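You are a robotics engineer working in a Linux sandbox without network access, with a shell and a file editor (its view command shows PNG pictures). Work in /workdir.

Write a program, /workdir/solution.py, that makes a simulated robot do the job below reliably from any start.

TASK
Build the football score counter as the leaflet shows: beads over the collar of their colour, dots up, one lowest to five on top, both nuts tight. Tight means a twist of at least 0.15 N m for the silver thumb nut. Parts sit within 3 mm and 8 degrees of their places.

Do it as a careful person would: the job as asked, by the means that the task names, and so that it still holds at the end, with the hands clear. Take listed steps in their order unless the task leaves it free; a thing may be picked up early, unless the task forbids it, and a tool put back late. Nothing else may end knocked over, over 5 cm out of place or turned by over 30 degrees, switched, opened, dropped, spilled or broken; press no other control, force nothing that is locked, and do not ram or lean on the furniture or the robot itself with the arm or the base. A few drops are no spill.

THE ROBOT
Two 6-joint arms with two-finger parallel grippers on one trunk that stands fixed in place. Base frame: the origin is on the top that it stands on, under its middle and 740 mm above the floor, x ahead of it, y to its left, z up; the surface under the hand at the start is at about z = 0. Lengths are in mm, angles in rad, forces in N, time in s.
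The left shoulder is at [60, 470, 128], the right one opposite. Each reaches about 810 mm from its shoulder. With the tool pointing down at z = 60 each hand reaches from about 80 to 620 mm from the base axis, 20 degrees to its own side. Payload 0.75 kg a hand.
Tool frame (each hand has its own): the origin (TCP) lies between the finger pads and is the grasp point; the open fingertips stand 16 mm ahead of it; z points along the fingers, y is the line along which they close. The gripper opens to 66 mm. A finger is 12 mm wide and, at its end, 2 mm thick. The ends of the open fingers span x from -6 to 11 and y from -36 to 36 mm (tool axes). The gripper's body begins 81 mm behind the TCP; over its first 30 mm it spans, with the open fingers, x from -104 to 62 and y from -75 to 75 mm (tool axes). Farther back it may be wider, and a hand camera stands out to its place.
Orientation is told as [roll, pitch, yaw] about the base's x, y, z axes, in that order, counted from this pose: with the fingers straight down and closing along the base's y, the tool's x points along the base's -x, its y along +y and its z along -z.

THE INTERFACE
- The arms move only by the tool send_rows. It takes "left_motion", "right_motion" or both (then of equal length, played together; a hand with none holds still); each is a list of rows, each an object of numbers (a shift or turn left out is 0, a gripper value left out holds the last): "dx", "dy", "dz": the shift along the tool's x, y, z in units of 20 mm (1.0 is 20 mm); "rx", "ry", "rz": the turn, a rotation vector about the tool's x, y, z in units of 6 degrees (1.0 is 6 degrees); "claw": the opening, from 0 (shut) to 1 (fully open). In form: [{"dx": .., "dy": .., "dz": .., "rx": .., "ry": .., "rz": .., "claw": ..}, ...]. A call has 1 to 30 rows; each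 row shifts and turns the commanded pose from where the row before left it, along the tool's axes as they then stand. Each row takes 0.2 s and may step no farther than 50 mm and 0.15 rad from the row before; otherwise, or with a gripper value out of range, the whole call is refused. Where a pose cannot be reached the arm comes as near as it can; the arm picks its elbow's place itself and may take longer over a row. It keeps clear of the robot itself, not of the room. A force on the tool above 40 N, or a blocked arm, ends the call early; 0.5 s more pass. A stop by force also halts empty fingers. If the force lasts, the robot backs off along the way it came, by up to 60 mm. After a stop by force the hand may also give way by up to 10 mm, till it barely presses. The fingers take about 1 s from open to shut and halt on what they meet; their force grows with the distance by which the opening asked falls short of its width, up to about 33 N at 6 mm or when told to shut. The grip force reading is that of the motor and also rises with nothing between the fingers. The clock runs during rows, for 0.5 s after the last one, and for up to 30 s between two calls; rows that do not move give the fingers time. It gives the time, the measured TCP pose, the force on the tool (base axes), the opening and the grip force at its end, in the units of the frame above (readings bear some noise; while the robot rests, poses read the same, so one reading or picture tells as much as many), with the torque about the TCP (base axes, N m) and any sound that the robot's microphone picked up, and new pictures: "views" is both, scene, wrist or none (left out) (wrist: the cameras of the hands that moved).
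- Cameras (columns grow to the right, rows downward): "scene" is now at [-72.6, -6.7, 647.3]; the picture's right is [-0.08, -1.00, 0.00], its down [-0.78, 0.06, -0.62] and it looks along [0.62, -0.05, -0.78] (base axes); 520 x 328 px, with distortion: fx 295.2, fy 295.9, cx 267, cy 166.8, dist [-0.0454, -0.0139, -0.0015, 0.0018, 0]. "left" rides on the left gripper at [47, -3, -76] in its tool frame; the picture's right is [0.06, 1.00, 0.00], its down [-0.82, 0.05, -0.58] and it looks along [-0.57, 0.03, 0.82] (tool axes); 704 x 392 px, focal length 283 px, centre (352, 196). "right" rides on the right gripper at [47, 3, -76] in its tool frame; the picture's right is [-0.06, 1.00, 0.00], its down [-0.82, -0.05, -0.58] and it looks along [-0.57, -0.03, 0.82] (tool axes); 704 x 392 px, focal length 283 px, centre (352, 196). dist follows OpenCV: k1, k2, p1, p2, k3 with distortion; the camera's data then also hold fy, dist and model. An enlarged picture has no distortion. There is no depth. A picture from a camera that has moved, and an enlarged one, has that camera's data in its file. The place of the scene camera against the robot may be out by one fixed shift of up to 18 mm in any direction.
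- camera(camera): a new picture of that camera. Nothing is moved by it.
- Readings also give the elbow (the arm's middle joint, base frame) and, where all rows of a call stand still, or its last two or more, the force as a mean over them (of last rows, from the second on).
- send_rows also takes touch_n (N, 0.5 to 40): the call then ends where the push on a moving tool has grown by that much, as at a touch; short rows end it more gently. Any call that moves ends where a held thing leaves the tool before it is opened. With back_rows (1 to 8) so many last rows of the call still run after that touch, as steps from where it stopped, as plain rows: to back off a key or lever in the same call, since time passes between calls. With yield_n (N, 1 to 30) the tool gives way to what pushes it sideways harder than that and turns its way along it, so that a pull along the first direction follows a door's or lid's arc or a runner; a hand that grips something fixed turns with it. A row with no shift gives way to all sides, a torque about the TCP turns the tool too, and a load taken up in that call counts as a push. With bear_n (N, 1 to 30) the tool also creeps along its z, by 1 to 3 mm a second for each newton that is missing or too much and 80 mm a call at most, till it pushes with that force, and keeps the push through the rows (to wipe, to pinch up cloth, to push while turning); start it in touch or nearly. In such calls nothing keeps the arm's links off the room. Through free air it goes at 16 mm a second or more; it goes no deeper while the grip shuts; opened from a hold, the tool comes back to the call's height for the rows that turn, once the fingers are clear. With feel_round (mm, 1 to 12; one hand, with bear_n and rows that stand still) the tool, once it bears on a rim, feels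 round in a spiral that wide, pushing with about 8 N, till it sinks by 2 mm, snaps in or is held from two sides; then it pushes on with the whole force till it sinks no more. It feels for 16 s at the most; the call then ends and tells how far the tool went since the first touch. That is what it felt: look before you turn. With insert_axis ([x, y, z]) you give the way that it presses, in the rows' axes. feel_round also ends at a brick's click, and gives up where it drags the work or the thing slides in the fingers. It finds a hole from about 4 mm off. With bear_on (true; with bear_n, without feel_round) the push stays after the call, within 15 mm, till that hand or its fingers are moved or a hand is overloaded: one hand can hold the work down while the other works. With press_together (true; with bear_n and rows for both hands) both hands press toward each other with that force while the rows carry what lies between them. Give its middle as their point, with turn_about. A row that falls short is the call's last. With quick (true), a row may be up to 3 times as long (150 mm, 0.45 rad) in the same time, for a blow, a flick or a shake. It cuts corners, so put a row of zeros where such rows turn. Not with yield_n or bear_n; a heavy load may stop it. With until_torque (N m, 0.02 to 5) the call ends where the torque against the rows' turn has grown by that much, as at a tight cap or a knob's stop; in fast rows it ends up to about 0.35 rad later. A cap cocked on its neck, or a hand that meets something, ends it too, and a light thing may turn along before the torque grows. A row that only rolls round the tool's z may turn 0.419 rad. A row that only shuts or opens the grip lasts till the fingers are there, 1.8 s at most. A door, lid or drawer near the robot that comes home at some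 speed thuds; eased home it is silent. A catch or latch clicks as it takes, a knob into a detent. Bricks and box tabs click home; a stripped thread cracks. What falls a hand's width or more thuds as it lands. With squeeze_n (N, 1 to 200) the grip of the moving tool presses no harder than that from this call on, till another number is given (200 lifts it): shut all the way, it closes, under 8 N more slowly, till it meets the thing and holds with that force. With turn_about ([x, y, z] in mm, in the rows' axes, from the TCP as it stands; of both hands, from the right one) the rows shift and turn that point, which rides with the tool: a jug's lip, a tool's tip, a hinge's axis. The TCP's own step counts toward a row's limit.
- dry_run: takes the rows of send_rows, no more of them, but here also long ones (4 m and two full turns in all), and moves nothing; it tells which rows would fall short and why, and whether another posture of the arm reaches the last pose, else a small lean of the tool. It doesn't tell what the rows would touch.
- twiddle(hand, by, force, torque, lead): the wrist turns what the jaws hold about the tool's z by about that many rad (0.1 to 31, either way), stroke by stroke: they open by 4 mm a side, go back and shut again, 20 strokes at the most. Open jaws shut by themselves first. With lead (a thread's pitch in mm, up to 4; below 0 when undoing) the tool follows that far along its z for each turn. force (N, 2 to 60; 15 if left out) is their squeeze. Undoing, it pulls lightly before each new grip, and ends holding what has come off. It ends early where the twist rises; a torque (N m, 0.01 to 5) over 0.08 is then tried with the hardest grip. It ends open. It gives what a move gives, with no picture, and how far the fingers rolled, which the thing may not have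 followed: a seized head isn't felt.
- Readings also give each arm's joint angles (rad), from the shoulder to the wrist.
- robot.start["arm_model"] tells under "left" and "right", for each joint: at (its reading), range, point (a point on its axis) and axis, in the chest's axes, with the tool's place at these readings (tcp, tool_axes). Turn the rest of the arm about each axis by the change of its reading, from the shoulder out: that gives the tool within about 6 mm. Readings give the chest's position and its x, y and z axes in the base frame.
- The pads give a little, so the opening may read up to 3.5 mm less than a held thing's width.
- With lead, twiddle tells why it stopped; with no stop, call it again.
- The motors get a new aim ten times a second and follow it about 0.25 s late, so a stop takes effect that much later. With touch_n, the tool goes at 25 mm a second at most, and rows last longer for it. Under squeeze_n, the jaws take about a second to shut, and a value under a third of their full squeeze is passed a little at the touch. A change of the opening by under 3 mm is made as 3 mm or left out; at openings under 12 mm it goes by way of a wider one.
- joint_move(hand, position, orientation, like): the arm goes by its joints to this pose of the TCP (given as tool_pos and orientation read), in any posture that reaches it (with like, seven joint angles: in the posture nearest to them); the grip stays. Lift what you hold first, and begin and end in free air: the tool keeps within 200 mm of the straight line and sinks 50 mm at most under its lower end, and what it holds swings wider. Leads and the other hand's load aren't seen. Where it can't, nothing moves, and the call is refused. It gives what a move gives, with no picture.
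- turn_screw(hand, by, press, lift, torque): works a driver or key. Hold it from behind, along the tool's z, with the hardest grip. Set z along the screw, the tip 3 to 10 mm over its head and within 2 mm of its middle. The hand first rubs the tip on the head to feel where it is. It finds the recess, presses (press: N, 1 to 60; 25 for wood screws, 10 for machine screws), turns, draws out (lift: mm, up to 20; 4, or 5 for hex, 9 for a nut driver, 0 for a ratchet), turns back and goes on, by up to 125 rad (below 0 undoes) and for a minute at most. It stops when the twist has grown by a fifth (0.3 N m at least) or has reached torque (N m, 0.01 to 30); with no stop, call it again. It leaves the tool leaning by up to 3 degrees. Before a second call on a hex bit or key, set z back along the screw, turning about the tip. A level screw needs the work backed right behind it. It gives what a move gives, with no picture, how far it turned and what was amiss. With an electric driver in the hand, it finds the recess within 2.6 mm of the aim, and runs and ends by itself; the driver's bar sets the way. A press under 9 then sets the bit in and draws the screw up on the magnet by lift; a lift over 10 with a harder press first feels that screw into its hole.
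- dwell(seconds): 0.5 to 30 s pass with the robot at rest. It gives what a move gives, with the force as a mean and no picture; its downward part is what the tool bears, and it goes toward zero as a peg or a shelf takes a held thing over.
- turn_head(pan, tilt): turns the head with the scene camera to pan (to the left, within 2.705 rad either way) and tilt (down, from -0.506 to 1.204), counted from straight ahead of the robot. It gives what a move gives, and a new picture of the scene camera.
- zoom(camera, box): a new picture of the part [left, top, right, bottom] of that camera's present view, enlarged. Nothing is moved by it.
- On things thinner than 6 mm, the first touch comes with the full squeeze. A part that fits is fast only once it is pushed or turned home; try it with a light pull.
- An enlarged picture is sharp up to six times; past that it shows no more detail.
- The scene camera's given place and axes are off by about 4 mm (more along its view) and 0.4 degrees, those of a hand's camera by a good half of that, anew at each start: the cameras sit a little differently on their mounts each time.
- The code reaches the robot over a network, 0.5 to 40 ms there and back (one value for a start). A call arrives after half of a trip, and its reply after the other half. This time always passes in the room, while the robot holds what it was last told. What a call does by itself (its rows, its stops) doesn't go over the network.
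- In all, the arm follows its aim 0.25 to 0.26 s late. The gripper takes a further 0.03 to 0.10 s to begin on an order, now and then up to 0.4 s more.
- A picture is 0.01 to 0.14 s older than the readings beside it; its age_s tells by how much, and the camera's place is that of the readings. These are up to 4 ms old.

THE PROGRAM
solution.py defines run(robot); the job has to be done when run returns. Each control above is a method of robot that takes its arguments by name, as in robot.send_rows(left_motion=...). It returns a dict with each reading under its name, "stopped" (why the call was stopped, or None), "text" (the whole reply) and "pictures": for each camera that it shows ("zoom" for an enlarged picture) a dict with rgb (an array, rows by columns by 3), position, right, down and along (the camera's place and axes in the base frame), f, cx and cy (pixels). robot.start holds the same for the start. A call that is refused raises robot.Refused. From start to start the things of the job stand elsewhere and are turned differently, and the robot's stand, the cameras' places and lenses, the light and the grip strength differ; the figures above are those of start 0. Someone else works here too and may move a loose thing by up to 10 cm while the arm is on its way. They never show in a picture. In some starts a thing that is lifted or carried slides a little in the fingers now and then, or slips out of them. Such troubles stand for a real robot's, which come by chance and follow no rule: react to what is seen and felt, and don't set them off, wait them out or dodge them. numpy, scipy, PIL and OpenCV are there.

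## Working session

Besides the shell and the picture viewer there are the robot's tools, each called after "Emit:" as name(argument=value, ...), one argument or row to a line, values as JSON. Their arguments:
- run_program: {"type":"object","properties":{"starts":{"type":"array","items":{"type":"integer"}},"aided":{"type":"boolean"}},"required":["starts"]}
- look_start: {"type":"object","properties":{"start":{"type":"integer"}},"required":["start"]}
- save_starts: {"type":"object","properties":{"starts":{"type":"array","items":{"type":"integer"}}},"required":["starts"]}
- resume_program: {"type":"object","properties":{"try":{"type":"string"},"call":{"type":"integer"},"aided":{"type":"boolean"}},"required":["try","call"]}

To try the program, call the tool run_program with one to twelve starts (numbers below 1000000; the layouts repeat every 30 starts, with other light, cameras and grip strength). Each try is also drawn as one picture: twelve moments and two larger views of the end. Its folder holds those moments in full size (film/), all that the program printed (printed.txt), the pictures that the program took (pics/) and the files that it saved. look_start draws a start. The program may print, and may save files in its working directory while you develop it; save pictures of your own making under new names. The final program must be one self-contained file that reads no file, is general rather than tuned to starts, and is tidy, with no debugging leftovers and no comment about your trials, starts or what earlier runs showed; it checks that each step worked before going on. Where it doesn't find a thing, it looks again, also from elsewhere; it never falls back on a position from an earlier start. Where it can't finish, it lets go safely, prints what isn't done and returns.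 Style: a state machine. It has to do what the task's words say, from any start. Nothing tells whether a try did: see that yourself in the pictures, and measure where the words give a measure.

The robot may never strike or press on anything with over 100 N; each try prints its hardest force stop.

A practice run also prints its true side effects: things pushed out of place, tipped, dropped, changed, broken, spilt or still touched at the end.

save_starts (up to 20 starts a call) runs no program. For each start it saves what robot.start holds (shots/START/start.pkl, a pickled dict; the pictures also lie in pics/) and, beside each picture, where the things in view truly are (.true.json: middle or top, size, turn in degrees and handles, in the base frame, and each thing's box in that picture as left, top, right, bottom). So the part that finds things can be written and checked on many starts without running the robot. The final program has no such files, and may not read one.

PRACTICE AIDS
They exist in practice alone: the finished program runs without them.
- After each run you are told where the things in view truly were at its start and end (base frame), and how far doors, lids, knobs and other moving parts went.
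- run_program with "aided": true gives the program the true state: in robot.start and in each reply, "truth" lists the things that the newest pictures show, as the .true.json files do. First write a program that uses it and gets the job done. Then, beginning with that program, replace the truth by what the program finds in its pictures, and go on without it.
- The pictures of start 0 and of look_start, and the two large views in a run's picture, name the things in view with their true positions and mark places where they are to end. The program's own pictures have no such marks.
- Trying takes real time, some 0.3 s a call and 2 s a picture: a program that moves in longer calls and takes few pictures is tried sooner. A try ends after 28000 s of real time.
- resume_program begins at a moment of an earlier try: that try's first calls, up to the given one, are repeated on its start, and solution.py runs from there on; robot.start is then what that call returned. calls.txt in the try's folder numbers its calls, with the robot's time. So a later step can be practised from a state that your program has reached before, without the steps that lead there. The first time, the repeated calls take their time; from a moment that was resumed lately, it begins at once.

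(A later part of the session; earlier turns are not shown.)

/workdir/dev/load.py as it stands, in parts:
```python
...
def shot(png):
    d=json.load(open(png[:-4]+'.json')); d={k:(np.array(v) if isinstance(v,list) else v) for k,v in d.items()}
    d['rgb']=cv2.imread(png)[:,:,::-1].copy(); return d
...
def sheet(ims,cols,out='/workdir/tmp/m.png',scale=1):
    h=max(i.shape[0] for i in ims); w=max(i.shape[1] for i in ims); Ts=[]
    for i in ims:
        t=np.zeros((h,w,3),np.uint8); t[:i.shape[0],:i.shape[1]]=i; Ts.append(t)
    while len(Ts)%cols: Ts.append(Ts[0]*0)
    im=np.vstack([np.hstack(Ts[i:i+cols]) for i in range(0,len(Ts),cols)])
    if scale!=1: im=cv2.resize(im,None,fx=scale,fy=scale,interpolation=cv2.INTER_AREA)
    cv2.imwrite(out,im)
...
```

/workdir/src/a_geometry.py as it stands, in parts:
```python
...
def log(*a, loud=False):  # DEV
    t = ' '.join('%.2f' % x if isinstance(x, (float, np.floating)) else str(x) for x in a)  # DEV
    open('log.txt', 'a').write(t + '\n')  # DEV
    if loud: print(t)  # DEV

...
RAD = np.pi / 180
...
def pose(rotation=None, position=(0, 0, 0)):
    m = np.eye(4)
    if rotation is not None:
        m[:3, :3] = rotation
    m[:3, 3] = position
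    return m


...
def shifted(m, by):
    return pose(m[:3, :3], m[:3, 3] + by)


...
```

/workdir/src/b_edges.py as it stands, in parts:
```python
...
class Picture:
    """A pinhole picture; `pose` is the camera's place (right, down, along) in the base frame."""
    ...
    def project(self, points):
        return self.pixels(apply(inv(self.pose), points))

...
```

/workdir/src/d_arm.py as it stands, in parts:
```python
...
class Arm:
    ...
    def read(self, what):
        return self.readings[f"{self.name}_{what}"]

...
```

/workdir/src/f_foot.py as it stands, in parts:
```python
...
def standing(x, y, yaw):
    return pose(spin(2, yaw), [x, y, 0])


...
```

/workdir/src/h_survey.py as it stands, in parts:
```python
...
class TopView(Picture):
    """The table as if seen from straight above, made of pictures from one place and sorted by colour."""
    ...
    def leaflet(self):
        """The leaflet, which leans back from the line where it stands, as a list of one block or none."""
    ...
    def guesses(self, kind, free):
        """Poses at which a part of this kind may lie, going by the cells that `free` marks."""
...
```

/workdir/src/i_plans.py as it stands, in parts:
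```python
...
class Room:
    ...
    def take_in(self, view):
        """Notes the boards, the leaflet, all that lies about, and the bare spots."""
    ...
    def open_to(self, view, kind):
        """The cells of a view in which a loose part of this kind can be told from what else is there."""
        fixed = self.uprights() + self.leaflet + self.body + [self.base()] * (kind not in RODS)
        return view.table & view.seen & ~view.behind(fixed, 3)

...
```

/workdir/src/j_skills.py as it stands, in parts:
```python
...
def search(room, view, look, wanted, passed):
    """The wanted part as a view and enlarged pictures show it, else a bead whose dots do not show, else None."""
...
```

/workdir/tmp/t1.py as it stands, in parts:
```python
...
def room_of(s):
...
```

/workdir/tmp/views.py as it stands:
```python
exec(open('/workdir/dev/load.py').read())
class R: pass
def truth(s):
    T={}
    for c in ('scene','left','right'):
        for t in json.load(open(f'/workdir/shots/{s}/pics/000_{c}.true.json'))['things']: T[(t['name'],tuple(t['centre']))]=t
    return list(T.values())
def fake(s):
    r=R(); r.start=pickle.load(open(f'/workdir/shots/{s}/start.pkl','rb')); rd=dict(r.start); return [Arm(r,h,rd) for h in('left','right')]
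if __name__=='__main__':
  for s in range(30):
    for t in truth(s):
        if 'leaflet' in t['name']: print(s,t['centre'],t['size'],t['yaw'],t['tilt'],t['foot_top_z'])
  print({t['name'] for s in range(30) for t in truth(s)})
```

Emit:
run_program(
  starts=[4,0],
)

```text
start 4: the program ran to its end; ended at 1648 s after 1243 calls; force stops 0; side effects: none; picture: runs/027_start4/film.png
truly, at the start (base frame, mm): score counter foot middle [255.0, -45.0, 94.0], turned -99.0 degrees; red number one bead middle [235.0, 116.0, 17.0], turned -147.0 degrees; red number two bead middle [232.0, 289.0, 17.0], turned -144.0 degrees; red number three bead middle [351.0, 64.0, 15.0], turned 112.0 degrees; red number four bead middle [424.0, 254.0, 9.0], turned 58.0 degrees; red number five bead middle [202.0, 211.0, 17.0], turned 41.0 degrees; blue number one bead middle [237.0, -210.0, 17.0], turned 151.0 degrees; blue number two bead middle [310.0, -177.0, 17.0], turned -21.0 degrees; blue number three bead middle [249.0, -358.0, 14.0], turned -13.0 degrees; blue number four bead middle [377.0, -343.0, 17.0], turned 81.0 degrees; blue number five bead middle [378.0, -223.0, 17.0], turned 175.0 degrees; counter end bar middle [379.0, 166.0, 18.0], turned -167.0 degrees; silver thumb nut middle [409.0, 91.0, 10.0], turned 58.0 degrees; silver thumb nut middle [342.0, -283.0, 18.0], turned -164.0 degrees; red bead board middle [280.0, 180.0, 8.0], turned -90.0 degrees; table football ball middle [405.0, -459.0, 22.0], turned 91.0 degrees
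truly, at the end (base frame, mm): score counter foot middle [257.0, -47.0, 94.0], turned -102.0 degrees; red number one bead middle [264.0, -16.0, 34.0], turned -93.0 degrees; red number two bead middle [264.0, -16.0, 52.0], turned 168.0 degrees; red number three bead middle [264.0, -16.0, 70.0], turned 80.0 degrees; red number four bead middle [264.0, -16.0, 88.0], turned -59.0 degrees; red number five bead middle [264.0, -15.0, 106.0], turned 48.0 degrees; blue number one bead middle [251.0, -78.0, 34.0], turned 123.0 degrees; blue number two bead middle [251.0, -78.0, 52.0], turned -12.0 degrees; blue number three bead middle [251.0, -78.0, 70.0], turned 168.0 degrees; blue number four bead middle [251.0, -78.0, 88.0], turned 78.0 degrees; blue number five bead middle [250.0, -78.0, 106.0], turned -168.0 degrees; counter end bar middle [257.0, -46.0, 172.0], turned 77.0 degrees; silver thumb nut middle [317.0, 239.0, 18.0], turned 4.0 degrees; silver thumb nut middle [251.0, -78.0, 188.0], turned -60.0 degrees; red-striped towel middle [346.0, 421.0, 20.0], its own corners [[441.0, 498.0, 2.0], [374.0, 413.0, 1.0], [283.0, 343.0, 1.0], [299.0, 530.0, 1.0]], 24% lying open; table football ball middle [405.0, -459.0, 22.0], turned 91.0 degrees
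  lay a thumb nut [304.58 231.97  30.37] tilt 0.22 tool 0.00 50.24
  lay a thumb nut [225.32 236.22  30.77] tilt 0.17 tool 0.00 50.79
  lay a thumb nut [309.06 240.31  29.84] tilt 0.32 tool 0.00 50.29
  lay a thumb nut [225.07 238.8   30.6 ] tilt 0.21 tool 0.00 50.71
  lay a thumb nut [311.35 238.86  28.16] tilt 0.15 tool 0.00 50.18
  lay a thumb nut [224.79 238.96  29.4 ] tilt 0.21 tool 0.00 50.77
  lay a thumb nut [307.96 240.79  29.4 ] tilt 0.25 tool 0.00 50.21
  lay a thumb nut [224.06 239.44  29.12] tilt 0.34 tool 0.00 50.86
  lay a thumb nut [310.08 238.8   29.12] tilt 0.41 tool 0.00 50.35
  lay a thumb nut [224.82 239.08  28.61] tilt 0.15 tool 0.00 50.71
  lay a thumb nut [309.86 239.25  28.78] tilt 0.10 tool 0.00 50.15
  lay a thumb nut [225.31 237.91  30.46] tilt 0.14 tool 0.00 50.68
  lay a thumb nut [311.01 238.05  29.7 ] tilt 0.42 tool 0.00 50.36
  lay a thumb nut [224.88 239.11  29.61] tilt 0.09 tool 0.00 50.62
  lay a thumb nut [311.42 237.43  28.98] tilt 0.14 tool 0.00 50.18
  lay a thumb nut [224.38 239.39  28.55] tilt 0.58 tool 0.00 51.04
  lay a thumb nut [310.92 237.77  27.87] tilt 0.18 tool 0.00 50.37
  lay a thumb nut [224.72 238.88  29.34] tilt 0.13 tool 0.00 50.72
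  lay a thumb nut [309.58 238.97  29.01] tilt 0.13 tool 0.00 50.15
  lay a thumb nut [225.   238.46  29.2 ] tilt 0.25 tool 0.00 50.79
  lay a thumb nut [310.22 238.57  29.39] tilt 0.24 tool 0.00 50.25
  lay a thumb nut [226.31 238.43  29.52] tilt 0.17 tool 0.00 50.65
  lay a thumb nut [309.95 238.83  28.4 ] tilt 0.35 tool 0.00 50.32
  lay a thumb nut [225.33 238.03  30.5 ] tilt 0.13 tool 0.00 50.66
  lay a thumb nut [311.45 237.63  28.13] tilt 0.23 tool 0.00 50.24
TROUBLE 1639 PICK a thumb nut a thumb nut is not where it was seen
Not done (a thumb nut is not where it was seen): a tight nut on the red rod.

start 0: the program ran to its end; ended at 1179 s after 851 calls; force stops 0; side effects: none; picture: runs/027_start0/film.png
truly, at the start (base frame, mm): score counter foot middle [305.0, 29.0, 94.0], turned -93.0 degrees; red number one bead middle [259.0, 191.0, 17.0], turned -169.0 degrees; red number two bead middle [236.0, 254.0, 17.0], turned -174.0 degrees; red number three bead middle [431.0, 325.0, 15.0], turned 11.0 degrees; red number four bead middle [478.0, 122.0, 9.0], turned -42.0 degrees; red number five bead middle [320.0, 247.0, 17.0], turned -31.0 degrees; blue number one bead middle [228.0, -228.0, 15.0], turned 44.0 degrees; blue number two bead middle [390.0, -247.0, 17.0], turned 97.0 degrees; blue number three bead middle [383.0, -177.0, 17.0], turned 83.0 degrees; blue number four bead middle [423.0, -116.0, 17.0], turned 60.0 degrees; blue number five bead middle [314.0, -284.0, 17.0], turned -127.0 degrees; counter end bar middle [395.0, 230.0, 23.0], turned -90.0 degrees; silver thumb nut middle [405.0, 111.0, 12.0], turned 44.0 degrees; silver thumb nut middle [226.0, -287.0, 12.0], turned -26.0 degrees; red bead board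 middle [330.0, 230.0, 8.0], turned -90.0 degrees; blue bead board middle [330.0, -190.0, 4.0], turned -90.0 degrees
truly, at the end (base frame, mm): score counter foot middle [308.0, 11.0, 94.0], turned -103.0 degrees; red number one bead middle [315.0, 42.0, 34.0], turned -179.0 degrees; red number two bead middle [315.0, 43.0, 52.0], turned -74.0 degrees; red number three bead middle [315.0, 42.0, 70.0], turned -153.0 degrees; red number four bead middle [315.0, 42.0, 88.0], turned 62.0 degrees; red number five bead middle [314.0, 42.0, 106.0], turned -58.0 degrees; blue number one bead middle [300.0, -20.0, 34.0], turned -26.0 degrees; blue number two bead middle [300.0, -20.0, 52.0], turned 133.0 degrees; blue number three bead middle [301.0, -20.0, 70.0], turned 123.0 degrees; blue number four bead middle [301.0, -20.0, 88.0], turned -57.0 degrees; blue number five bead middle [300.0, -20.0, 106.0], turned -106.0 degrees; counter end bar middle [308.0, 10.0, 172.0], turned -103.0 degrees; silver thumb nut middle [315.0, 42.0, 188.0], turned 83.0 degrees; silver thumb nut middle [300.0, -20.0, 188.0], turned 115.0 degrees; table football ball middle [364.0, -431.0, 22.0], turned 125.0 degrees; small ball dish middle [364.0, -431.0, 10.0], turned -55.0 degrees
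  shift [ -8.   -16.    -0.14] right blue [307.39  -5.59  97.93] lean 40.00 9.12
  lay the blue bead 0 [ 348.15 -236.79   30.71] tilt 88.51 tool 48.00 97.80
TROUBLE 498 THREAD the blue bead 4 the blue bead 4 does not go down
  lay a thumb nut [326.79 202.76  26.75] tilt 0.12 tool 48.00 21.41
  lay a thumb nut [ 324.35 -166.6    28.25] tilt 0.29 tool 48.00 23.60
TROUBLE 916 CHOOSE_GRASP a thumb nut a thumb nut cannot be taken where it lies
TROUBLE 927 CHOOSE_GRASP a thumb nut a thumb nut cannot be taken where it lies
The score counter is built and both nuts are tight.
```

```bash
cd /workdir; head -60 runs/027_start0/log.txt | cut -c1-220
```

```text
0 LOOK_AROUND
  scene foot [-2.05  2.83  4.86] [-0.21 -0.34  6.09] [0.77 0.84 0.85 0.96]
8 CALIBRATE
  view left 0.77
  view left 0.77
  view left 0.79
  view left 0.81
  view left 0.77
  view right 0.76
  view right 0.73
  view right 0.81
  view right 0.75
  view right 0.77
  off [0.61 0.26 1.6  0.61 1.17 0.49 0.7  0.82 0.92 0.54] shift [-6.86  6.61 -4.57] foot [309.17  27.58] -93.77
73 SURVEY
  scene foot [-0.04 -0.11  0.21] [-0.21 -0.35 -0.2 ] [0.79 0.82 0.86 0.96]
73 SHIFT_FOOT
  shift [ -8.   -16.    -0.14] right blue [307.39  -5.59  97.93] lean 40.00 9.12
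  foot by [-0.39  0.74  0.02 -0.   -0.   -0.  ] (0.7068246265897107, 338)
102 SURVEY
  scene foot [ 2.13 -1.31 -0.45] [-0.19 -0.31 -2.54] [0.79 0.82 0.93 0.95]
106 FIND_PART
  seen red 1 [266.3  191.47  12.05] tilt 0.70 q 0.78
106 CHOOSE_GRASP
  plan the red bead 1 [263.43 189.97  17.1 ] tilt 0.00 left cost 14.78 hold [0. 0. 9.] [ -0.    0.  -57.3]
106 PICK
  close the red bead 1 by [ 0.27 -0.22 -0.24] tilt 0.17 turned 0.17 q 0.79
  close the red bead 1 by [ 0.22 -0.34  0.53] tilt 0.09 turned 0.09 q 0.75
  miss [-0.01  0.13 -1.76] [ 0.39 -0.25 -0.15]
  close the red bead 1 by [-0.74  0.05  0.22] tilt 0.15 turned 0.24 q 0.71
  hold [ 0.02 -0.45  8.74] axis [ -0.2   -0.28 -57.29] open 30.70 force 33.20
122 AIM
  close the red bead 1 by [ 0.11 -0.18 -0.31] tilt 0.14 turned 0.25 q 0.77
  hold [-0.19 -0.45  9.05] axis [ -0.42  -0.38 -57.29] open 30.70 force 33.00
  foot by [-0.26  0.2   0.2 ] 0.08 [ 0.76  0.68  0.93  0.97 50.   48.   42.   72.  ]
  fit red cost 11.84 lowest 94.43 [-1.03  0.53  0.88 -0.01  1.72  0.  ]
  over [0.04 0.  ]
130 THREAD
  down 173.00 [0.14 0.11 1.47] [10.9, -18.7, 5.0]
  down 150.40 [-0.19  0.73  0.13] [0.5, -1.3, 3.1]
  down 95.43 [-0.76  0.19 -0.66] [1.2, -2.2, 4.8]
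142 SURVEY
  scene foot [ 0.09 -0.35 -0.19] [-0.19 -0.33 -0.07] [0.79 0.83 0.92 0.88]
  rim red 1 11 11
146 FIND_PART
  seen blue 1 [ 239.12 -236.61   -3.38] tilt 28.58 q 0.76
146 CHOOSE_GRASP
  plan the blue bead 1 [ 229.64 -229.53   15.17] tilt 28.58 right cost 14.45 hold [-1.49  0.   10.34] [ 42.58   0.   -38.34]
146 PICK
  close the blue bead 1 by [ 1.18  1.38 -1.08] tilt 27.64 turned 6.29 q 0.75
  close the blue bead 1 by [0.51 0.02 0.01] tilt 28.42 turned 0.90 q 0.69
  miss [-0.8  -0.85 -1.6 ] [-0.    0.32  0.71]
  close the blue bead 1 by [-0.09 -0.12 -0.11] tilt 27.72 turned 0.63 q 0.68
  hold [-1.34  0.29  9.59] axis [ 42.18   0.13 -38.78] open 30.20 force 33.20
160 AIM
  close the blue bead 0 by [-0.36  0.3  -0.08] tilt 176.11 turned 176.08 q 0.69
  hold [-1.16 -0.01  9.91] axis [-39.43   0.03  41.57] open 30.20 force 32.90
  foot by [-0.34 -0.51 -0.  ] 0.13 [ 0.88  0.62  0.91  0.89 50.   72.   27.   16.  ]
167 LAY_DOWN
  lay the blue bead 0 [ 348.15 -236.79   30.71] tilt 88.51 tool 48.00 97.80
```

View /workdir/runs/027_start0/film.png

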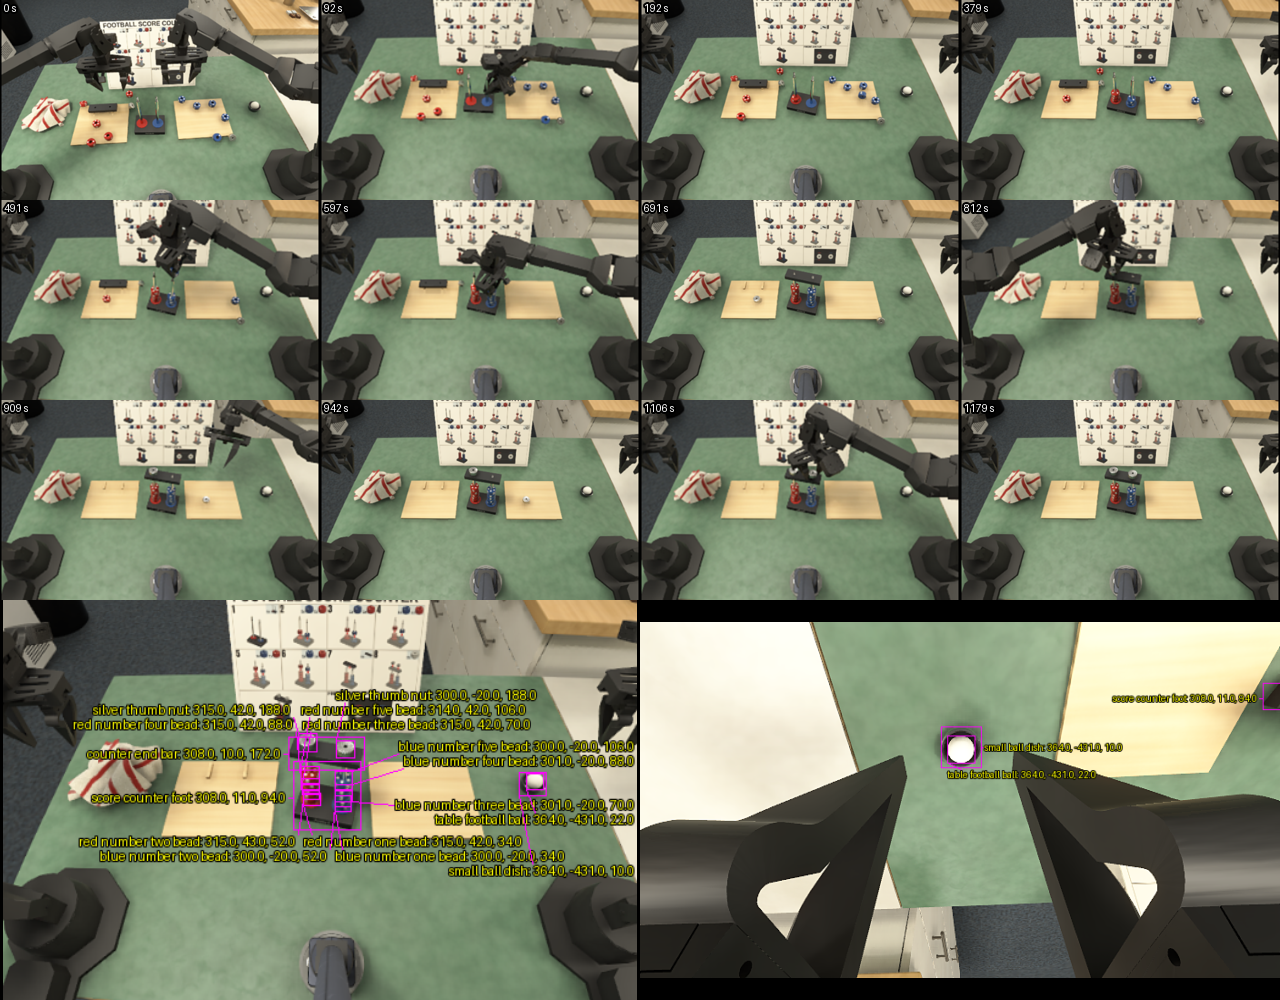

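```bash
cd /workdir && sed -n '61,80p' runs/027_start0/log.txt | cut -c1-200; echo ...; grep -n "^4[6-9][0-9] \|^5[0-4][0-9] " runs/027_start0/log.txt | head -3; awk '/^46[0-9] |^47[0-9] /{f=1} /^55[0-9] /{f=0} f' runs/027_start0/log.txt | cut -c1-200
```

```text
185 SURVEY
  scene foot [ 0.62  0.23 -0.38] [-0.2  -0.28 -0.22] [0.8  0.84 0.92 0.95]
191 FIND_PART
  seen blue 0 [ 347.36 -239.14   11.02] tilt 95.76 q 0.73
  seen blue 2 [ 391.81 -249.45   16.52] tilt 0.81 q 0.74
  seen blue 4 [ 427.82 -118.85   14.31] tilt 0.20 q 0.80
  seen blue 3 [ 387.36 -180.13   13.77] tilt 0.85 q 0.76
  seen blue 5 [ 316.98 -287.13   14.07] tilt 0.63 q 0.82
  seen blue 0 [290.84 -14.33 175.28] tilt 89.94 q 0.17
191 CHOOSE_GRASP
  plan the blue bead 0 [ 338.39 -234.06   23.9 ] tilt 95.76 right cost 20.45 hold [0. 0. 9.] [-49.62   0.   -28.65]
191 PICK
  close the blue bead 1 by [ 0.66  1.08 -1.16] tilt 89.60 turned 6.51 q 0.77
206 CHOOSE_GRASP
  plan the blue bead 1 [ 339.05 -232.98   22.74] tilt 89.60 right cost 12.31 hold [ 0. -0.  9.] [-49.62  -0.   -28.65]
206 PICK
  close the blue bead 1 by [ 0.33 -0.07  0.08] tilt 89.62 turned 0.22 q 0.70
  close the blue bead 1 by [ 0.04 -0.11  1.16] tilt 90.14 turned 0.53 q 0.79
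  miss [-1.38 -0.15 -3.01] [-0.11  0.63  0.4 ]
  close the blue bead 1 by [-0.29 -0.48 -1.11] tilt 89.95 turned 0.03 q 0.77
...
212:461 SURVEY
215:465 FIND_PART
217:465 CHOOSE_GRASP
461 SURVEY
  scene foot [ 0.24 -0.41 -0.21] [-0.19 -0.33 -0.1 ] [0.78 0.81 0.91 0.93]
  rim red 4 36 31
465 FIND_PART
  seen blue 4 [ 427.5  -118.7    14.69] tilt 0.34 q 0.80
465 CHOOSE_GRASP
  plan the blue bead 4 [ 425.6  -118.23   16.98] tilt 0.00 right cost 8.54 hold [0. 0. 9.] [ -0.    0.  -57.3]
465 PICK
  close the blue bead 4 by [ 0.19  0.85 -0.36] tilt 0.77 turned 0.77 q 0.75
  close the blue bead 4 by [ 0.48  0.25 -1.  ] tilt 1.33 turned 1.33 q 0.62
  miss [ 1.12 -0.01 -3.84] [1.72 0.66 0.57]
  close the blue bead 4 by [-0.76  0.68  0.99] tilt 0.21 turned 0.36 q 0.78
  hold [-1.18 -0.08  7.55] axis [  0.02   0.34 -57.29] open 29.90 force 33.10
481 AIM
  close the blue bead 4 by [ 0.42  0.82 -0.81] tilt 2.19 turned 1.64 q 0.69
  hold [-2.09 -0.04  8.36] axis [  1.65   0.2  -57.27] open 29.90 force 33.50
  foot by [-0.26 -0.38  0.33] -0.12 [ 0.73  0.86  0.87  0.91 50.   48.   43.   46.  ]
  fit blue cost 7.11 lowest 96.05 [1.08 0.6  0.76 0.   1.81 0.02]
  over [-1.74  0.12]
  settle 2 True [-0.11  0.34  0.83]
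492 THREAD
  down 173.00 [-0.53 -0.42  1.34] [-3.9, -9.3, -3.1]
  down 150.40 [ 0.04  0.38 11.  ] [3.8, 7.8, 12.1]
TROUBLE 498 THREAD the blue bead 4 the blue bead 4 does not go down
498 RECOVER
501 SURVEY
  scene foot [ 0.41 -0.   -0.29] [-0.19 -0.31 -0.01] [0.78 0.84 0.91 0.92]
505 AIM
  close the blue bead 4 by [-0.32  0.44  0.93] tilt 1.50 turned 1.48 q 0.86
  hold [-1.56 -0.23  7.44] axis [  0.17   0.06 -57.3 ] open 29.90 force 33.40
  foot by [0.42 0.12 0.34] -0.05 [ 0.68  0.53  0.92  0.96 50.   48.   48.   39.  ]
  fit blue cost 7.19 lowest 96.05 [1.08 0.58 0.79 0.   1.76 2.38]
  over [-0.26 -0.25]
514 THREAD
  down 173.00 [-0.81 -0.01  2.  ] [10.0, 20.7, 7.3]
  down 150.40 [-0.86 -0.56  2.4 ] [10.0, 18.6, 4.6]
  down 97.05 [ 0.4   0.01 -2.95] [-8.6, -14.8, -2.0]
525 SURVEY
  scene foot [-0.14 -0.15 -0.08] [-0.22 -0.33  0.04] [0.78 0.76 0.91 0.92]
  rim blue 4 36 23
529 FIND_PART
  seen red 5 [329.4  247.87  10.19] tilt 0.61 q 0.82
529 CHOOSE_GRASP
  plan the red bead 5 [324.91 245.26  16.93] tilt 0.00 left cost 4.48 hold [0. 0. 9.] [  0.    0.  -57.3]
529 PICK
  close the red bead 5 by [-0.01  0.23 -0.03] tilt 0.22 turned 0.22 q 0.82
  close the red bead 5 by [-0.2  -0.23  0.3 ] tilt 0.18 turned 0.18 q 0.78
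  miss [-0.6  -0.03 -1.73] [-0.11 -0.33  0.26]
  close the red bead 5 by [-0.03 -0.07  0.4 ] tilt 0.68 turned 0.63 q 0.78
  hold [-0.87 -0.1   7.76] axis [ -0.54  -0.51 -57.29] open 29.90 force 33.10
543 AIM
  close the red bead 5 by [-0.14 -0.05 -0.55] tilt 0.38 turned 0.28 q 0.82
  hold [-0.85 -0.24  8.31] axis [ -0.76  -0.35 -57.29] open 29.90 force 33.30
  foot by [-0.1   0.33  0.13] 0.11 [ 0.69  0.74  0.93  0.95 50.   48.   38.   58.  ]
  fit red cost 2.33 lowest 97.00 [-1.03  0.52  0.9  -0.01  1.71  0.24]
  over [-0.2   0.38]
```

```bash
cd /workdir && awk '/^6[3-9][0-9] /{f=1} f' runs/027_start0/log.txt | cut -c1-170 | head -150
```

```text
631 THREAD
  down 176.00 [0.   0.25 0.58] [10.4, -18.3, 4.3]
  down 163.40 [-0.15  0.45  2.1 ] [10.5, -17.4, 4.7]
636 SURVEY
  scene foot [-0.45  0.19 -0.18] [-0.18 -0.45 -0.06] [0.55 0.47 0.9  0.92]
  seat the end bar height 1.82 aside 0.47 tilt 0.69 q 0.63
  seat a thumb nut height 2.86 aside 8.39 tilt 16.45 q 0.14
  seat a thumb nut height -11.62 aside 2.92 tilt 9.87 q 0.13
641 FIND_PART
  seen nut 0 [407.08 108.55  14.39] tilt 48.34 q 0.76
641 CHOOSE_GRASP
  plan a thumb nut [408.94 108.93  12.06] tilt 48.34 left cost 9.01 hold [ 2.5   0.   11.25] [-42.58  -0.   -38.34]
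641 PICK
  close a thumb nut by [0.35 0.23 0.45] tilt 49.35 turned 1.04 q 0.57
  close a thumb nut by [-0.08  0.2   0.13] tilt 48.88 turned 0.47 q 0.55
  miss [-1.32  1.4  -4.29] [ 0.57 -0.29  0.66]
  close a thumb nut by [-1.2  -0.13  0.6 ] tilt 49.09 turned 0.91 q 0.62
  hold [ 1.71 -0.33  9.67] axis [-42.65   0.06 -38.26] open 26.70 force 32.60
664 AIM
664 LAY_DOWN
  lay a thumb nut [326.79 202.76  26.75] tilt 0.12 tool 48.00 21.41
683 SURVEY
  scene foot [-0.56  0.18 -0.07] [-0.16 -0.33 -0.13] [0.78 0.75 0.91 0.92]
690 FIND_PART
  seen nut 0 [321.26 201.34  16.6 ] tilt 0.45 q 0.77
690 CHOOSE_GRASP
  plan a thumb nut [320.73 201.09  17.41] tilt 0.00 left cost 19.04 hold [ 0.    0.   12.37] [  0.    0.  -57.3]
690 PICK
  close a thumb nut by [ 0.13  0.18 -0.41] tilt 0.35 turned 0.35 q 0.68
  close a thumb nut by [ 0.07 -0.41  0.28] tilt 0.16 turned 0.16 q 0.76
  miss [-0.36  1.38 -1.85] [ 0.03  0.89 -0.14]
  close a thumb nut by [-0.23 -0.35 -0.11] tilt 0.18 turned 0.02 q 0.51
  hold [ 0.32  0.16 12.31] axis [ -0.04   0.11 -57.3 ] open 26.70 force 33.50
705 AIM
  close a thumb nut by [ 0.21 -0.58  0.59] tilt 0.46 turned 0.55 q 0.69
  hold [ 0.8  -0.22 11.72] axis [ -0.04   0.11 -57.3 ] open 26.70 force 33.30
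  foot by [-0.72  0.49  0.32] -0.03 [ 0.77  0.    0.93  0.96 42.    0.   23.   10.  ]
  fit red cost 19.36 lowest 178.40 [-1.03  0.54  0.86 -0.    1.75 -2.29]
  over [ 0.13 -0.88]
  settle 3 True [-0.31  0.   -0.31]
720 START_NUT
  set [ 0.34  0.09 -1.58] [11.5, -19.9, 7.4]
  turned [ 1.04  1.73 -1.99] [10.0, -17.6, 6.8]
728 RUN_DOWN
  close a thumb nut by [ 0.06 -0.39 -0.46] tilt 0.27 turned 0.11 q 0.77
  settle 1 True [ 0.15 -0.04 -0.4 ]
  nut z 194.05 miss [ 1.16 -1.15  0.41] [0.35 0.06 1.83] open 27.30 J6 -2.59
  stroke to 2.59 None [0.01, -0.08, 0.05]
747 RUN_DOWN
  close a thumb nut by [-0.07 -0.16 -0.78] tilt 0.36 turned 0.36 q 0.77
  settle 1 True [ 0.05  0.02 -1.21]
  nut z 193.27 miss [ 0.48 -0.39  2.98] [ 0.07 -0.09  3.18] open 26.70 J6 -2.60
  stroke to 2.60 None [0.19, 0.18, 0.03]
764 RUN_DOWN
  close a thumb nut by [-0.11 -0.   -0.76] tilt 0.15 turned 0.15 q 0.79
  nut z 192.51 miss [-0.23 -0.09  2.02] [0.07 0.01 2.02] open 26.70 J6 -2.60
  stroke to 2.59 None [0.32, 0.0, 0.02]
781 RUN_DOWN
  close a thumb nut by [-0.03  0.09 -0.65] tilt 0.11 turned 0.11 q 0.77
  nut z 191.86 miss [-0.16 -0.61  0.87] [ 0.04 -0.01  1.57] open 27.00 J6 -2.60
  stroke to 2.59 None [-0.22, -0.1, 0.05]
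799 RUN_DOWN
  close a thumb nut by [-0.   -0.02 -0.98] tilt 0.15 turned 0.15 q 0.77
  nut z 190.89 miss [-0.36  0.18  0.36] [ 0.04 -0.13  0.07] open 27.00 J6 -2.60
  stroke to 2.59 None [0.01, -0.02, 0.0]
812 RUN_DOWN
  close a thumb nut by [ 0.02 -0.19 -0.84] tilt 0.18 turned 0.18 q 0.78
  nut z 190.05 miss [-0.13 -0.13 -1.4 ] [ 0.07 -0.53 -1.62] open 27.00 J6 -2.60
  stroke to 2.60 None [-0.18, -0.23, 0.05]
826 RUN_DOWN
  close a thumb nut by [ 0.33  0.64 -0.71] tilt 0.21 turned 0.21 q 0.76
  settle 2 True [0.07 0.76 0.35]
  nut z 189.34 miss [-0.3  -0.29 -3.73] [0.3  0.82 4.21] open 27.00 J6 -2.58
  stroke to -0.67 stopped in row 12 (left hand): the torque grew by the amount asked; the commanded pose is now the measured one [-0.14, 0.02, -0.04]
840 TIGHTEN
  close a thumb nut by [ 0.09 -0.05 -0.6 ] tilt 0.18 turned 0.18 q 0.74
  settle 1 True [ 0.29 -0.27 -1.8 ]
  nut z 188.74 miss [ 2.02 -1.28  3.64] [-0.28 -0.09 -0.06] open 26.70 J6 -0.95
  twists [ 0.06 -0.01  0.18  0.23  0.3   0.24  0.26  0.31  0.31] F [-6.5, 9.0, 3.1]
858 SURVEY
  scene foot [ 1.08 -0.68  0.07] [-0.2  -0.3   2.18] [0.83 0.73 0.9  0.92]
  seat a thumb nut height 0.02 aside 0.19 tilt 0.84 q 0.74
  seat a thumb nut height -12.79 aside 0.54 tilt 7.63 q 0.13
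862 FIND_PART
  seen nut 0 [ 225.67 -286.96   14.62] tilt 50.07 q 0.65
862 CHOOSE_GRASP
  plan a thumb nut [ 226.7  -287.93   12.56] tilt 50.07 right cost 10.33 hold [ 2.5  -0.   11.25] [-42.58  -0.   -38.34]
862 PICK
  close a thumb nut by [ 1.96 -0.15  0.91] tilt 51.94 turned 2.10 q 0.57
  close a thumb nut by [ 0.06  0.47 -0.44] tilt 51.64 turned 0.33 q 0.47
  miss [ 2.4  -1.54  0.27] [ 0.82 -0.6   0.58]
  close a thumb nut by [0.13 0.22 0.68] tilt 51.21 turned 0.77 q 0.59
  hold [3.43 0.16 9.96] axis [-42.76   0.1  -38.14] open 26.70 force 32.90
887 AIM
887 LAY_DOWN
  lay a thumb nut [ 324.35 -166.6    28.25] tilt 0.29 tool 48.00 23.60
909 SURVEY
  scene foot [ 0.2  -0.03 -0.08] [-0.2  -0.29 -0.04] [0.78 0.74 0.9  0.93]
916 FIND_PART
  seen nut 0 [332.55 549.39  15.41] tilt 118.14 q 0.43
  seen nut 0 [451.01 406.16   7.57] tilt 44.63 q 0.32
  seen nut 0 [430.35 385.08  16.45] tilt 74.51 q 0.29
  seen nut 0 [469.83 524.83  13.12] tilt 44.28 q 0.55
916 CHOOSE_GRASP
TROUBLE 916 CHOOSE_GRASP a thumb nut a thumb nut cannot be taken where it lies
916 RECOVER
927 SURVEY
  scene foot [ 0.1  -0.01  0.09] [-0.2  -0.3  -0.03] [0.83 0.74 0.9  0.93]
927 FIND_PART
  seen nut 0 [333.72 550.59  13.85] tilt 117.75 q 0.41
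  seen nut 0 [456.51 411.39  16.09] tilt 44.98 q 0.41
  seen nut 0 [-22.04 126.89  12.88] tilt 41.21 q 0.02
  seen nut 0 [415.52 401.57  21.36] tilt 139.78 q 0.32
  seen nut 0 [469.56 524.44  13.53] tilt 44.26 q 0.54
927 CHOOSE_GRASP
TROUBLE 927 CHOOSE_GRASP a thumb nut a thumb nut cannot be taken where it lies
927 RECOVER
941 SURVEY
  scene foot [ 0.18 -0.    0.  ] [-0.19 -0.32  0.  ] [0.81 0.77 0.91 0.93]
941 FIND_PART
  seen nut 0 [-22.13 193.76  13.92] tilt 76.89 q 0.03
  seen nut 0 [333.6  550.25  14.07] tilt 117.93 q 0.41
  seen nut 0 [451.33 406.07   7.45] tilt 44.27 q 0.33
  seen nut 0 [429.17 385.16  15.95] tilt 73.19 q 0.41
  seen nut 0 [324.31 467.68  18.45] tilt 96.18 q 0.43
  seen nut 0 [343.45 402.13  21.32] tilt 82.24 q 0.38
  seen nut 0 [ 228.82 -238.88    5.13] tilt 92.07 q 0.40
  seen nut 0 [416.89 486.84  27.52] tilt 56.67 q 0.33
  seen nut 0 [412.07 389.62  10.04] tilt 92.44 q 0.26
  seen nut 0 [401.05 474.16  35.46] tilt 124.57 q 0.31
  seen nut 0 [378.41 416.81  14.05] tilt 98.51 q 0.38
  seen nut 0 [319.78 456.15  35.15] tilt 94.32 q 0.20
  seen nut 0 [334.68 556.24  15.86] tilt 114.97 q 0.24
  seen nut 0 [394.63 429.99   8.11] tilt 80.06 q 0.26
  seen nut 0 [287.21 -91.96  13.56] tilt 73.49 q 0.37
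  seen nut 0 [ 321.83 -160.31   11.25] tilt 19.28 q 0.51
994 CHOOSE_GRASP
  plan a thumb nut [ 319.85 -162.42   19.24] tilt 19.28 right cost 22.78 hold [ 0.   -0.   12.37] [ -0.    0.  -57.3]
994 PICK
  close a thumb nut by [-1.92 -1.57 -1.94] tilt 0.51 turned 19.40 q 0.76
998 CHOOSE_GRASP
  plan a thumb nut [ 317.92 -163.98   17.3 ] tilt 0.00 right cost 21.72 hold [ 0.    0.   12.37] [ -0.   -0.  -57.3]
998 PICK
  close a thumb nut by [0.29 0.2  0.02] tilt 0.76 turned 0.76 q 0.70
  close a thumb nut by [0.14 0.04 0.06] tilt 0.69 turned 0.69 q 0.72
  miss [-0.27  0.06 -1.91] [0.12 0.64 0.79]
  close a thumb nut by [ 0.26 -0.1   0.56] tilt 0.48 turned 0.50 q 0.58
  hold [-0.37  0.11 10.72] axis [  0.07   0.05 -57.3 ] open 26.70 force 32.70
1009 AIM
  close a thumb nut by [-0.86 -0.06 -0.4 ] tilt 0.39 turned 0.12 q 0.67
```

```bash
cd /workdir && grep -n "lay a thumb" runs/027_start4/log.txt | head -2; awk '/seat a thumb nut height/{c++} c>=4' runs/027_start4/log.txt | cut -c1-170 | head -40; grep -c . runs/027_start4/log.txt; grep "^[0-9]* SURVEY" runs/027_start4/log.txt | head -14 | tr '\n' ' '; tail -32 runs/027_start0/log.txt | cut -c1-170 | grep -v "close a"; ls runs/027_start0/pics | wc -l;  ls runs/027_start0/pics | head -30 | tr '\n' ' '
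```

```text
372:  lay a thumb nut [304.58 231.97  30.37] tilt 0.22 tool 0.00 50.24
387:  lay a thumb nut [225.32 236.22  30.77] tilt 0.17 tool 0.00 50.79
  seat a thumb nut height -0.06 aside 0.25 tilt 0.18 q 0.77
735 FIND_PART
  seen nut 0 [401.82  89.06  10.46] tilt 1.21 q 0.79
735 CHOOSE_GRASP
  plan a thumb nut [402.74  89.23   9.28] tilt 0.00 left cost 0.69 hold [ 0.    0.   12.37] [  0.    0.  -57.3]
735 PICK
  close a thumb nut by [ 2.55 -1.62  0.29] tilt 0.63 turned 0.63 q 0.70
  close a thumb nut by [0.45 0.16 0.26] tilt 0.34 turned 0.34 q 0.79
  miss [-0.01  1.9  -2.57] [0.07 0.41 1.02]
  close a thumb nut by [-0.21  0.19 -0.19] tilt 0.29 turned 0.06 q 0.68
  hold [ 0.4   0.36 11.34] axis [  0.19  -0.11 -57.3 ] open 26.80 force 27.90
754 AIM
754 LAY_DOWN
  lay a thumb nut [304.58 231.97  30.37] tilt 0.22 tool 0.00 50.24
775 SURVEY
  scene foot [ 0.03 -0.05 -0.18] [-0.16 -0.01  0.  ] [0.86 0.76 0.87 0.95]
778 FIND_PART
  seen nut 0 [300.14 232.39  16.87] tilt 0.22 q 0.79
778 CHOOSE_GRASP
  plan a thumb nut [299.89 232.24  17.28] tilt 0.00 left cost 0.40 hold [ 0.    0.   12.37] [ -0.    0.  -57.3]
778 PICK
  close a thumb nut by [ 3.89 -0.58  0.41] tilt 0.47 turned 0.47 q 0.71
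  close a thumb nut by [0.3  0.01 0.21] tilt 0.29 turned 0.29 q 0.73
  miss [-0.73  0.42  0.1 ] [-0.73  0.42  0.1 ]
  close a thumb nut by [0.23 0.42 0.33] tilt 0.32 turned 0.23 q 0.53
  hold [ 0.84  0.11 11.75] axis [ -0.02   0.17 -57.3 ] open 26.30 force 28.30
792 AIM
792 LAY_DOWN
  lay a thumb nut [225.32 236.22  30.77] tilt 0.17 tool 0.00 50.79
810 SURVEY
  scene foot [-0.   -0.06 -0.13] [-0.16 -0.02  0.01] [0.86 0.78 0.87 0.95]
812 FIND_PART
  seen nut 0 [220.79 235.75  17.24] tilt 1.32 q 0.78
812 CHOOSE_GRASP
  plan a thumb nut [220.79 235.75  17.24] tilt 0.00 left cost 0.56 hold [ 0.    0.   12.37] [ -0.    0.  -57.3]
812 PICK
  close a thumb nut by [ 3.5  -0.19  0.13] tilt 0.54 turned 0.54 q 0.71
  close a thumb nut by [0.49 0.25 0.53] tilt 0.46 turned 0.46 q 0.62
  miss [0.16 1.48 0.59] [0.34 0.18 1.8 ]
  close a thumb nut by [-0.27  0.2  -0.24] tilt 0.33 turned 0.32 q 0.51
743
63 SURVEY 121 SURVEY 164 SURVEY 206 SURVEY 247 SURVEY 301 SURVEY 350 SURVEY 390 SURVEY 435 SURVEY 477 SURVEY 516 SURVEY 551 SURVEY 732 SURVEY 775 SURVEY   settle 2 True [ 0.18 -0.15 -0.21]
  nut z 192.20 miss [ 0.49  0.58 -3.29] [-0.42 -0.02  4.03] open 26.70 J6 -2.59
  stroke to 2.59 None [0.2, -0.11, 0.03]
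1081 RUN_DOWN
  settle 2 True [-0.35 -0.1   0.44]
  nut z 191.24 miss [-0.45 -0.47  7.18] [-0.24 -0.57  5.88] open 26.70 J6 -2.59
  stroke to 2.60 None [0.33, -0.11, 0.09]
1100 RUN_DOWN
  settle 2 True [0.32 0.41 0.39]
  nut z 190.38 miss [ 0.12 -0.3   7.32] [ 0.33 -0.1   4.51] open 27.00 J6 -2.59
  stroke to 2.59 None [0.23, -0.04, 0.06]
1122 RUN_DOWN
  settle 2 True [-0.23  0.08 -0.19]
  nut z 189.51 miss [-0.73  0.67  5.74] [-0.33 -0.42  3.84] open 27.00 J6 -2.59
  stroke to 2.60 None [-0.24, 0.25, 0.05]
1138 RUN_DOWN
  settle 2 True [ 0.11 -0.17  0.2 ]
  nut z 188.81 miss [-0.19  0.28  4.05] [0.32 0.08 2.94] open 27.00 J6 -2.59
  stroke to -0.13 stopped in row 16 (right hand): the torque grew by the amount asked; the commanded pose is now the measured one [-0.34, 0.1, -0.07]
1154 TIGHTEN
  settle 2 True [-0.27  0.59  1.18]
  nut z 188.38 miss [0.33 1.49 4.01] [ 0.01 -0.1   2.8 ] open 26.70 J6 -0.43
  twists [0.17 0.11 0.   0.2  0.17 0.24 0.32 0.31] F [4.3, 6.5, 15.2]
1173 SURVEY
  scene foot [ 0.58 -0.43 -0.05] [-0.19 -0.32 -1.15] [0.   0.78 0.92 0.92]
  seat a thumb nut height 0.03 aside 0.19 tilt 0.73 q 0.74
  seat a thumb nut height -0.03 aside 0.27 tilt 0.90 q 0.73
754
000_left.json 000_left.png 000_right.json 000_right.png 000_scene.json 000_scene.png 006_scene.json 006_scene.png 007_scene.json 007_scene.png 008_zoom.json 008_zoom.png 009_zoom.json 009_zoom.png 010_zoom.json 010_zoom.png 011_zoom.json 011_zoom.png 012_zoom.json 012_zoom.png 013_zoom.json 013_zoom.png 014_zoom.json 014_zoom.png 015_scene.json 015_scene.png 016_zoom.json 016_zoom.png 017_zoom.json 017_zoom.png 
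```

```bash
cd /workdir && cat dev/load.py; awk '$0 ~ /turn_head|camera|zoom/' runs/027_start0/calls.txt | awk 'NR>=1' | grep -n " 91[0-9]\.\| 90[0-9]\." | head -20; head -5 runs/027_start0/calls.txt | cut -c1-200
```

```text
import glob,json,pickle,os,sys,cv2,numpy as np
PIXEL_SHIFT=0.5
for _f in sorted(glob.glob('/workdir/src/*.py')): exec(compile(open(_f).read(),_f,'exec'))
def shot(png):
    d=json.load(open(png[:-4]+'.json')); d={k:(np.array(v) if isinstance(v,list) else v) for k,v in d.items()}
    d['rgb']=cv2.imread(png)[:,:,::-1].copy(); return d
def draw(pic,fit,scale=1,im=None):
    if im is None: im=cv2.resize(pic.rgb[:,:,::-1].copy(),None,fx=scale,fy=scale,interpolation=cv2.INTER_CUBIC)
    px=pic.project(apply(fit.pose,fit.edges.points))
    for p,s in zip(px,fit.support):
        if abs(p).max()>5000: continue
        c=(128,128,128) if not np.isfinite(s) else (0,255,255) if s>.35 else (255,0,255)
        cv2.circle(im,tuple(np.rint(((p+.5)*scale-.5)*16).astype(int)),12,c,-1,cv2.LINE_AA,4)
    return im
def sheet(ims,cols,out='/workdir/tmp/m.png',scale=1):
    h=max(i.shape[0] for i in ims); w=max(i.shape[1] for i in ims); Ts=[]
    for i in ims:
        t=np.zeros((h,w,3),np.uint8); t[:i.shape[0],:i.shape[1]]=i; Ts.append(t)
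    while len(Ts)%cols: Ts.append(Ts[0]*0)
    im=np.vstack([np.hstack(Ts[i:i+cols]) for i in range(0,len(Ts),cols)])
    if scale!=1: im=cv2.resize(im,None,fx=scale,fy=scale,interpolation=cv2.INTER_AREA)
    cv2.imwrite(out,im)
def label(im,t,y=14):
    cv2.putText(im,t,(3,y),0,0.45,(0,0,0),3); cv2.putText(im,t,(3,y),0,0.45,(255,255,255),1); return im
np.set_printoptions(precision=2,suppress=True,linewidth=170)
293:666 916.6 s turn_head
294:667 916.6 s camera
295:668 916.6 s zoom
296:669 916.6 s zoom
297:670 916.7 s zoom
298:671 916.7 s zoom
299:672 916.7 s zoom
300:673 916.8 s zoom
301:674 917.1 s zoom
302:675 917.3 s zoom
303:676 919.3 s zoom
1 0.8 s joint_move
2 3.7 s send_rows
3 4.4 s joint_move
4 8.0 s send_rows
5 9.1 s turn_head
```

```bash
cd /workdir && cat >> dev/load.py <<'EOF'
def tiles(run,call,shift=(0,0,0)):
    """TopView from the camera call number `call` (scene) and the six zooms after it"""
    ps=[Picture(shot('/workdir/runs/%s/pics/%03d_%s.png'%(run,call+k,'zoom' if k else 'scene'))) for k in range(7)]
    for p in ps: p.pose=shifted(p.pose,np.array(shift))
    return TopView(ps)
def calls(run,t0,t1):
    return [l.split() for l in open('/workdir/runs/%s/calls.txt'%run) if t0<=float(l.split()[1])<=t1]
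EOF
ls runs/027_start0/pics | grep png | awk -F_ '$1>=664 && $1<=678' | tr '\n' ' '; cat > tmp/a1.py <<'EOF'
exec(open('/workdir/dev/load.py').read())
v=tiles('027_start0',668,(-6.86,6.61,-4.57))
def crop(im,x,y,r=60):
    c=v.project(np.array([x,y,8.])).astype(int); return cv2.resize(im[c[1]-r:c[1]+r,c[0]-r:c[0]+r],None,fx=3,fy=3,interpolation=cv2.INTER_NEAREST)
m=np.dstack([v.foreign,v.wood,v.cloth]).astype(np.uint8)*255
sheet([crop(v.rgb[:,:,::-1],325,-165),crop(m,325,-165)],2)
EOF
python tmp/a1.py
```

```text
Traceback (most recent call last):
  File "/workdir/tmp/a1.py", line 2, in <module>
    v=tiles('027_start0',668,(-6.86,6.61,-4.57))
  File "<string>", line 28, in tiles
  File "<string>", line 5, in shot
FileNotFoundError: [Errno 2] No such file or directory: '/workdir/runs/027_start0/pics/668_scene.json'
```

```bash
cd /workdir && ls runs/027_start0/pics | grep png | sort -n | tail -5 | tr '\n' ' '; ls runs/027_start0/pics | grep -c png; grep -c "turn_head\|camera\|zoom" runs/027_start0/calls.txt; ls runs/027_start0/pics | grep png | sort -n | sed -n '285,305p' | tr '\n' ' '; cat runs/027_start0/pics/007_scene.json; du -sh runs/027_start0; df -h /workdir | tail -1
```

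```text
895_zoom.png 896_zoom.png 897_zoom.png 898_zoom.png 899_zoom.png 377
374
683_zoom.png 684_zoom.png 685_zoom.png 686_zoom.png 687_zoom.png 688_zoom.png 689_zoom.png 690_zoom.png 693_zoom.png 695_zoom.png 700_zoom.png 710_scene.png 711_scene.png 712_zoom.png 713_zoom.png 714_zoom.png 715_zoom.png 716_zoom.png 717_zoom.png 718_zoom.png 719_zoom.png {"position": [-79.8, -0.0, 638.7], "right": [-0.0006, -1.0, 0.0], "down": [-0.8406, 0.0005, -0.5416], "along": [0.5416, -0.0003, -0.8406], "f": 295.2, "cx": 267.0, "cy": 166.8, "fy": 295.9, "dist": [-0.0454, -0.0139, -0.0015, 0.0018, 0], "model": "radial", "age_s": 0.039}116M	runs/027_start0
/dev/vda        252G  2.4G   79G   3% /
```

```bash
cd /workdir && python - <<'EOF'
s=open('dev/load.py').read()
s=s[:s.index('def tiles')]+'''def pics(run,t0=0,t1=1e9):
    """(time, kind, file) of the pictures that a run took between two times"""
    L=[l.split() for l in open('/workdir/runs/%s/calls.txt'%run)]
    L=[l for l in L if len(l)>3 and l[3] in('turn_head','camera','zoom')]
    F=sorted((f for f in glob.glob('/workdir/runs/%s/pics/*.png'%run) if '/000_' not in f),key=lambda f:int(os.path.basename(f).split('_')[0]))
    return [(float(l[1]),l[3],f) for l,f in zip(L,F) if t0<=float(l[1])<=t1]
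def head_shift(run):
    import re
    l=[l for l in open('/workdir/runs/%s/log.txt'%run) if l.startswith('  off')][-1]
    return np.array(re.search(r'shift \\[(.*?)\\]',l).group(1).split(),float)
def tiles(run,t):
    """TopView of the first survey after time t"""
    P=pics(run,t); k=next(i for i,p in enumerate(P) if p[1]=='camera' and 'scene' in p[2])
    ps=[Picture(shot(p[2])) for p in P[k:k+7]]
    for p in ps: p.pose=shifted(p.pose,head_shift(run))
    return TopView(ps)
'''
open('dev/load.py','w').write(s)
EOF
cat > tmp/a1.py <<'EOF'
exec(open('/workdir/dev/load.py').read())
def crop(v,im,x,y,r=40):
    c=v.project(np.array([x,y,8.])).astype(int); return cv2.resize(im[c[1]-r:c[1]+r,c[0]-r:c[0]+r],None,fx=3,fy=3,interpolation=cv2.INTER_NEAREST)
ims=[]
for run,t,x,y in (('027_start0',915,325,-165),('027_start0',683,325,205),('027_start4',775,300,235)):
    v=tiles(run,t); m=np.dstack([v.foreign,v.wood,v.cloth]).astype(np.uint8)*255
    ims+=[crop(v,v.rgb[:,:,::-1],x,y),crop(v,m,x,y)]
sheet(ims[::2]+ims[1::2],3)
EOF
python tmp/a1.py
```

```text
(no output)
```

View /workdir/tmp/m.png

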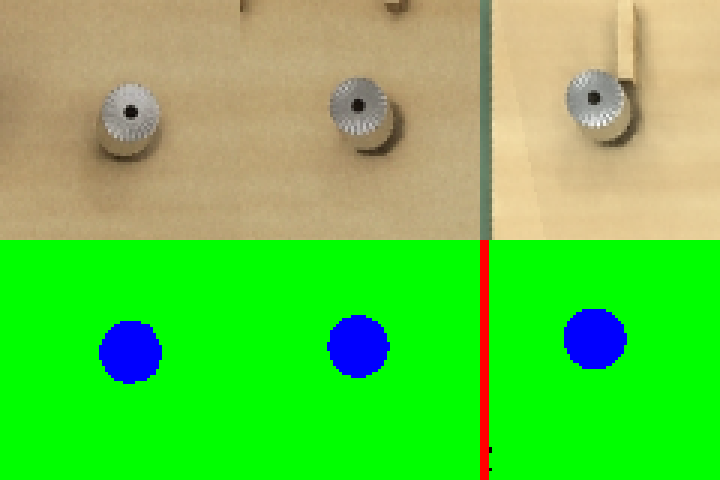

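```bash
cd /workdir && cat > tmp/a1.py <<'EOF'
exec(open('/workdir/tmp/t1.py').read().split("\nif __name__=='__main__':\n  for s")[0])
room=room_of(0); room.foot=standing(310,10,-102*RAD); room.stacks=dict(red=5,blue=5); room.barred=True
v=tiles('027_start0',915); room.take_in(v)
free=room.open_to(v,'nut')
print([g[:2,3] for g in v.guesses('nut',free)])
print([(b.pose[:3,3],b.half) for b in room.boards],room.leaflet[0].pose[:3,3])
im=v.rgb[:,:,::-1].copy(); im[~free]//=2; im[v.foreign&free]=(255,0,255)
sheet([im],1,scale=0.8)
EOF
python tmp/a1.py
```

```text
[array([330.46, 552.72]), array([459.71, 407.12]), array([421.09, 392.27]), array([464.17, 530.43]), array([-29.06, 132.28]), array([ 18.48, 190.22]), array([318.58, 469.52]), array([-29.06, 191.71])]
[(array([332.25, 227.25,   4.  ]), array([110.25,  96.75,   4.  ])), (array([ 330.45, -191.01,    4.  ]), array([110.93,  96.84,   4.  ])), (array([398.25, 187.25,   8.  ]), array([22.,  6.,  8.])), (array([398.25, 267.25,   8.  ]), array([22.,  6.,  8.]))] [590.75   9.28 131.61]
```

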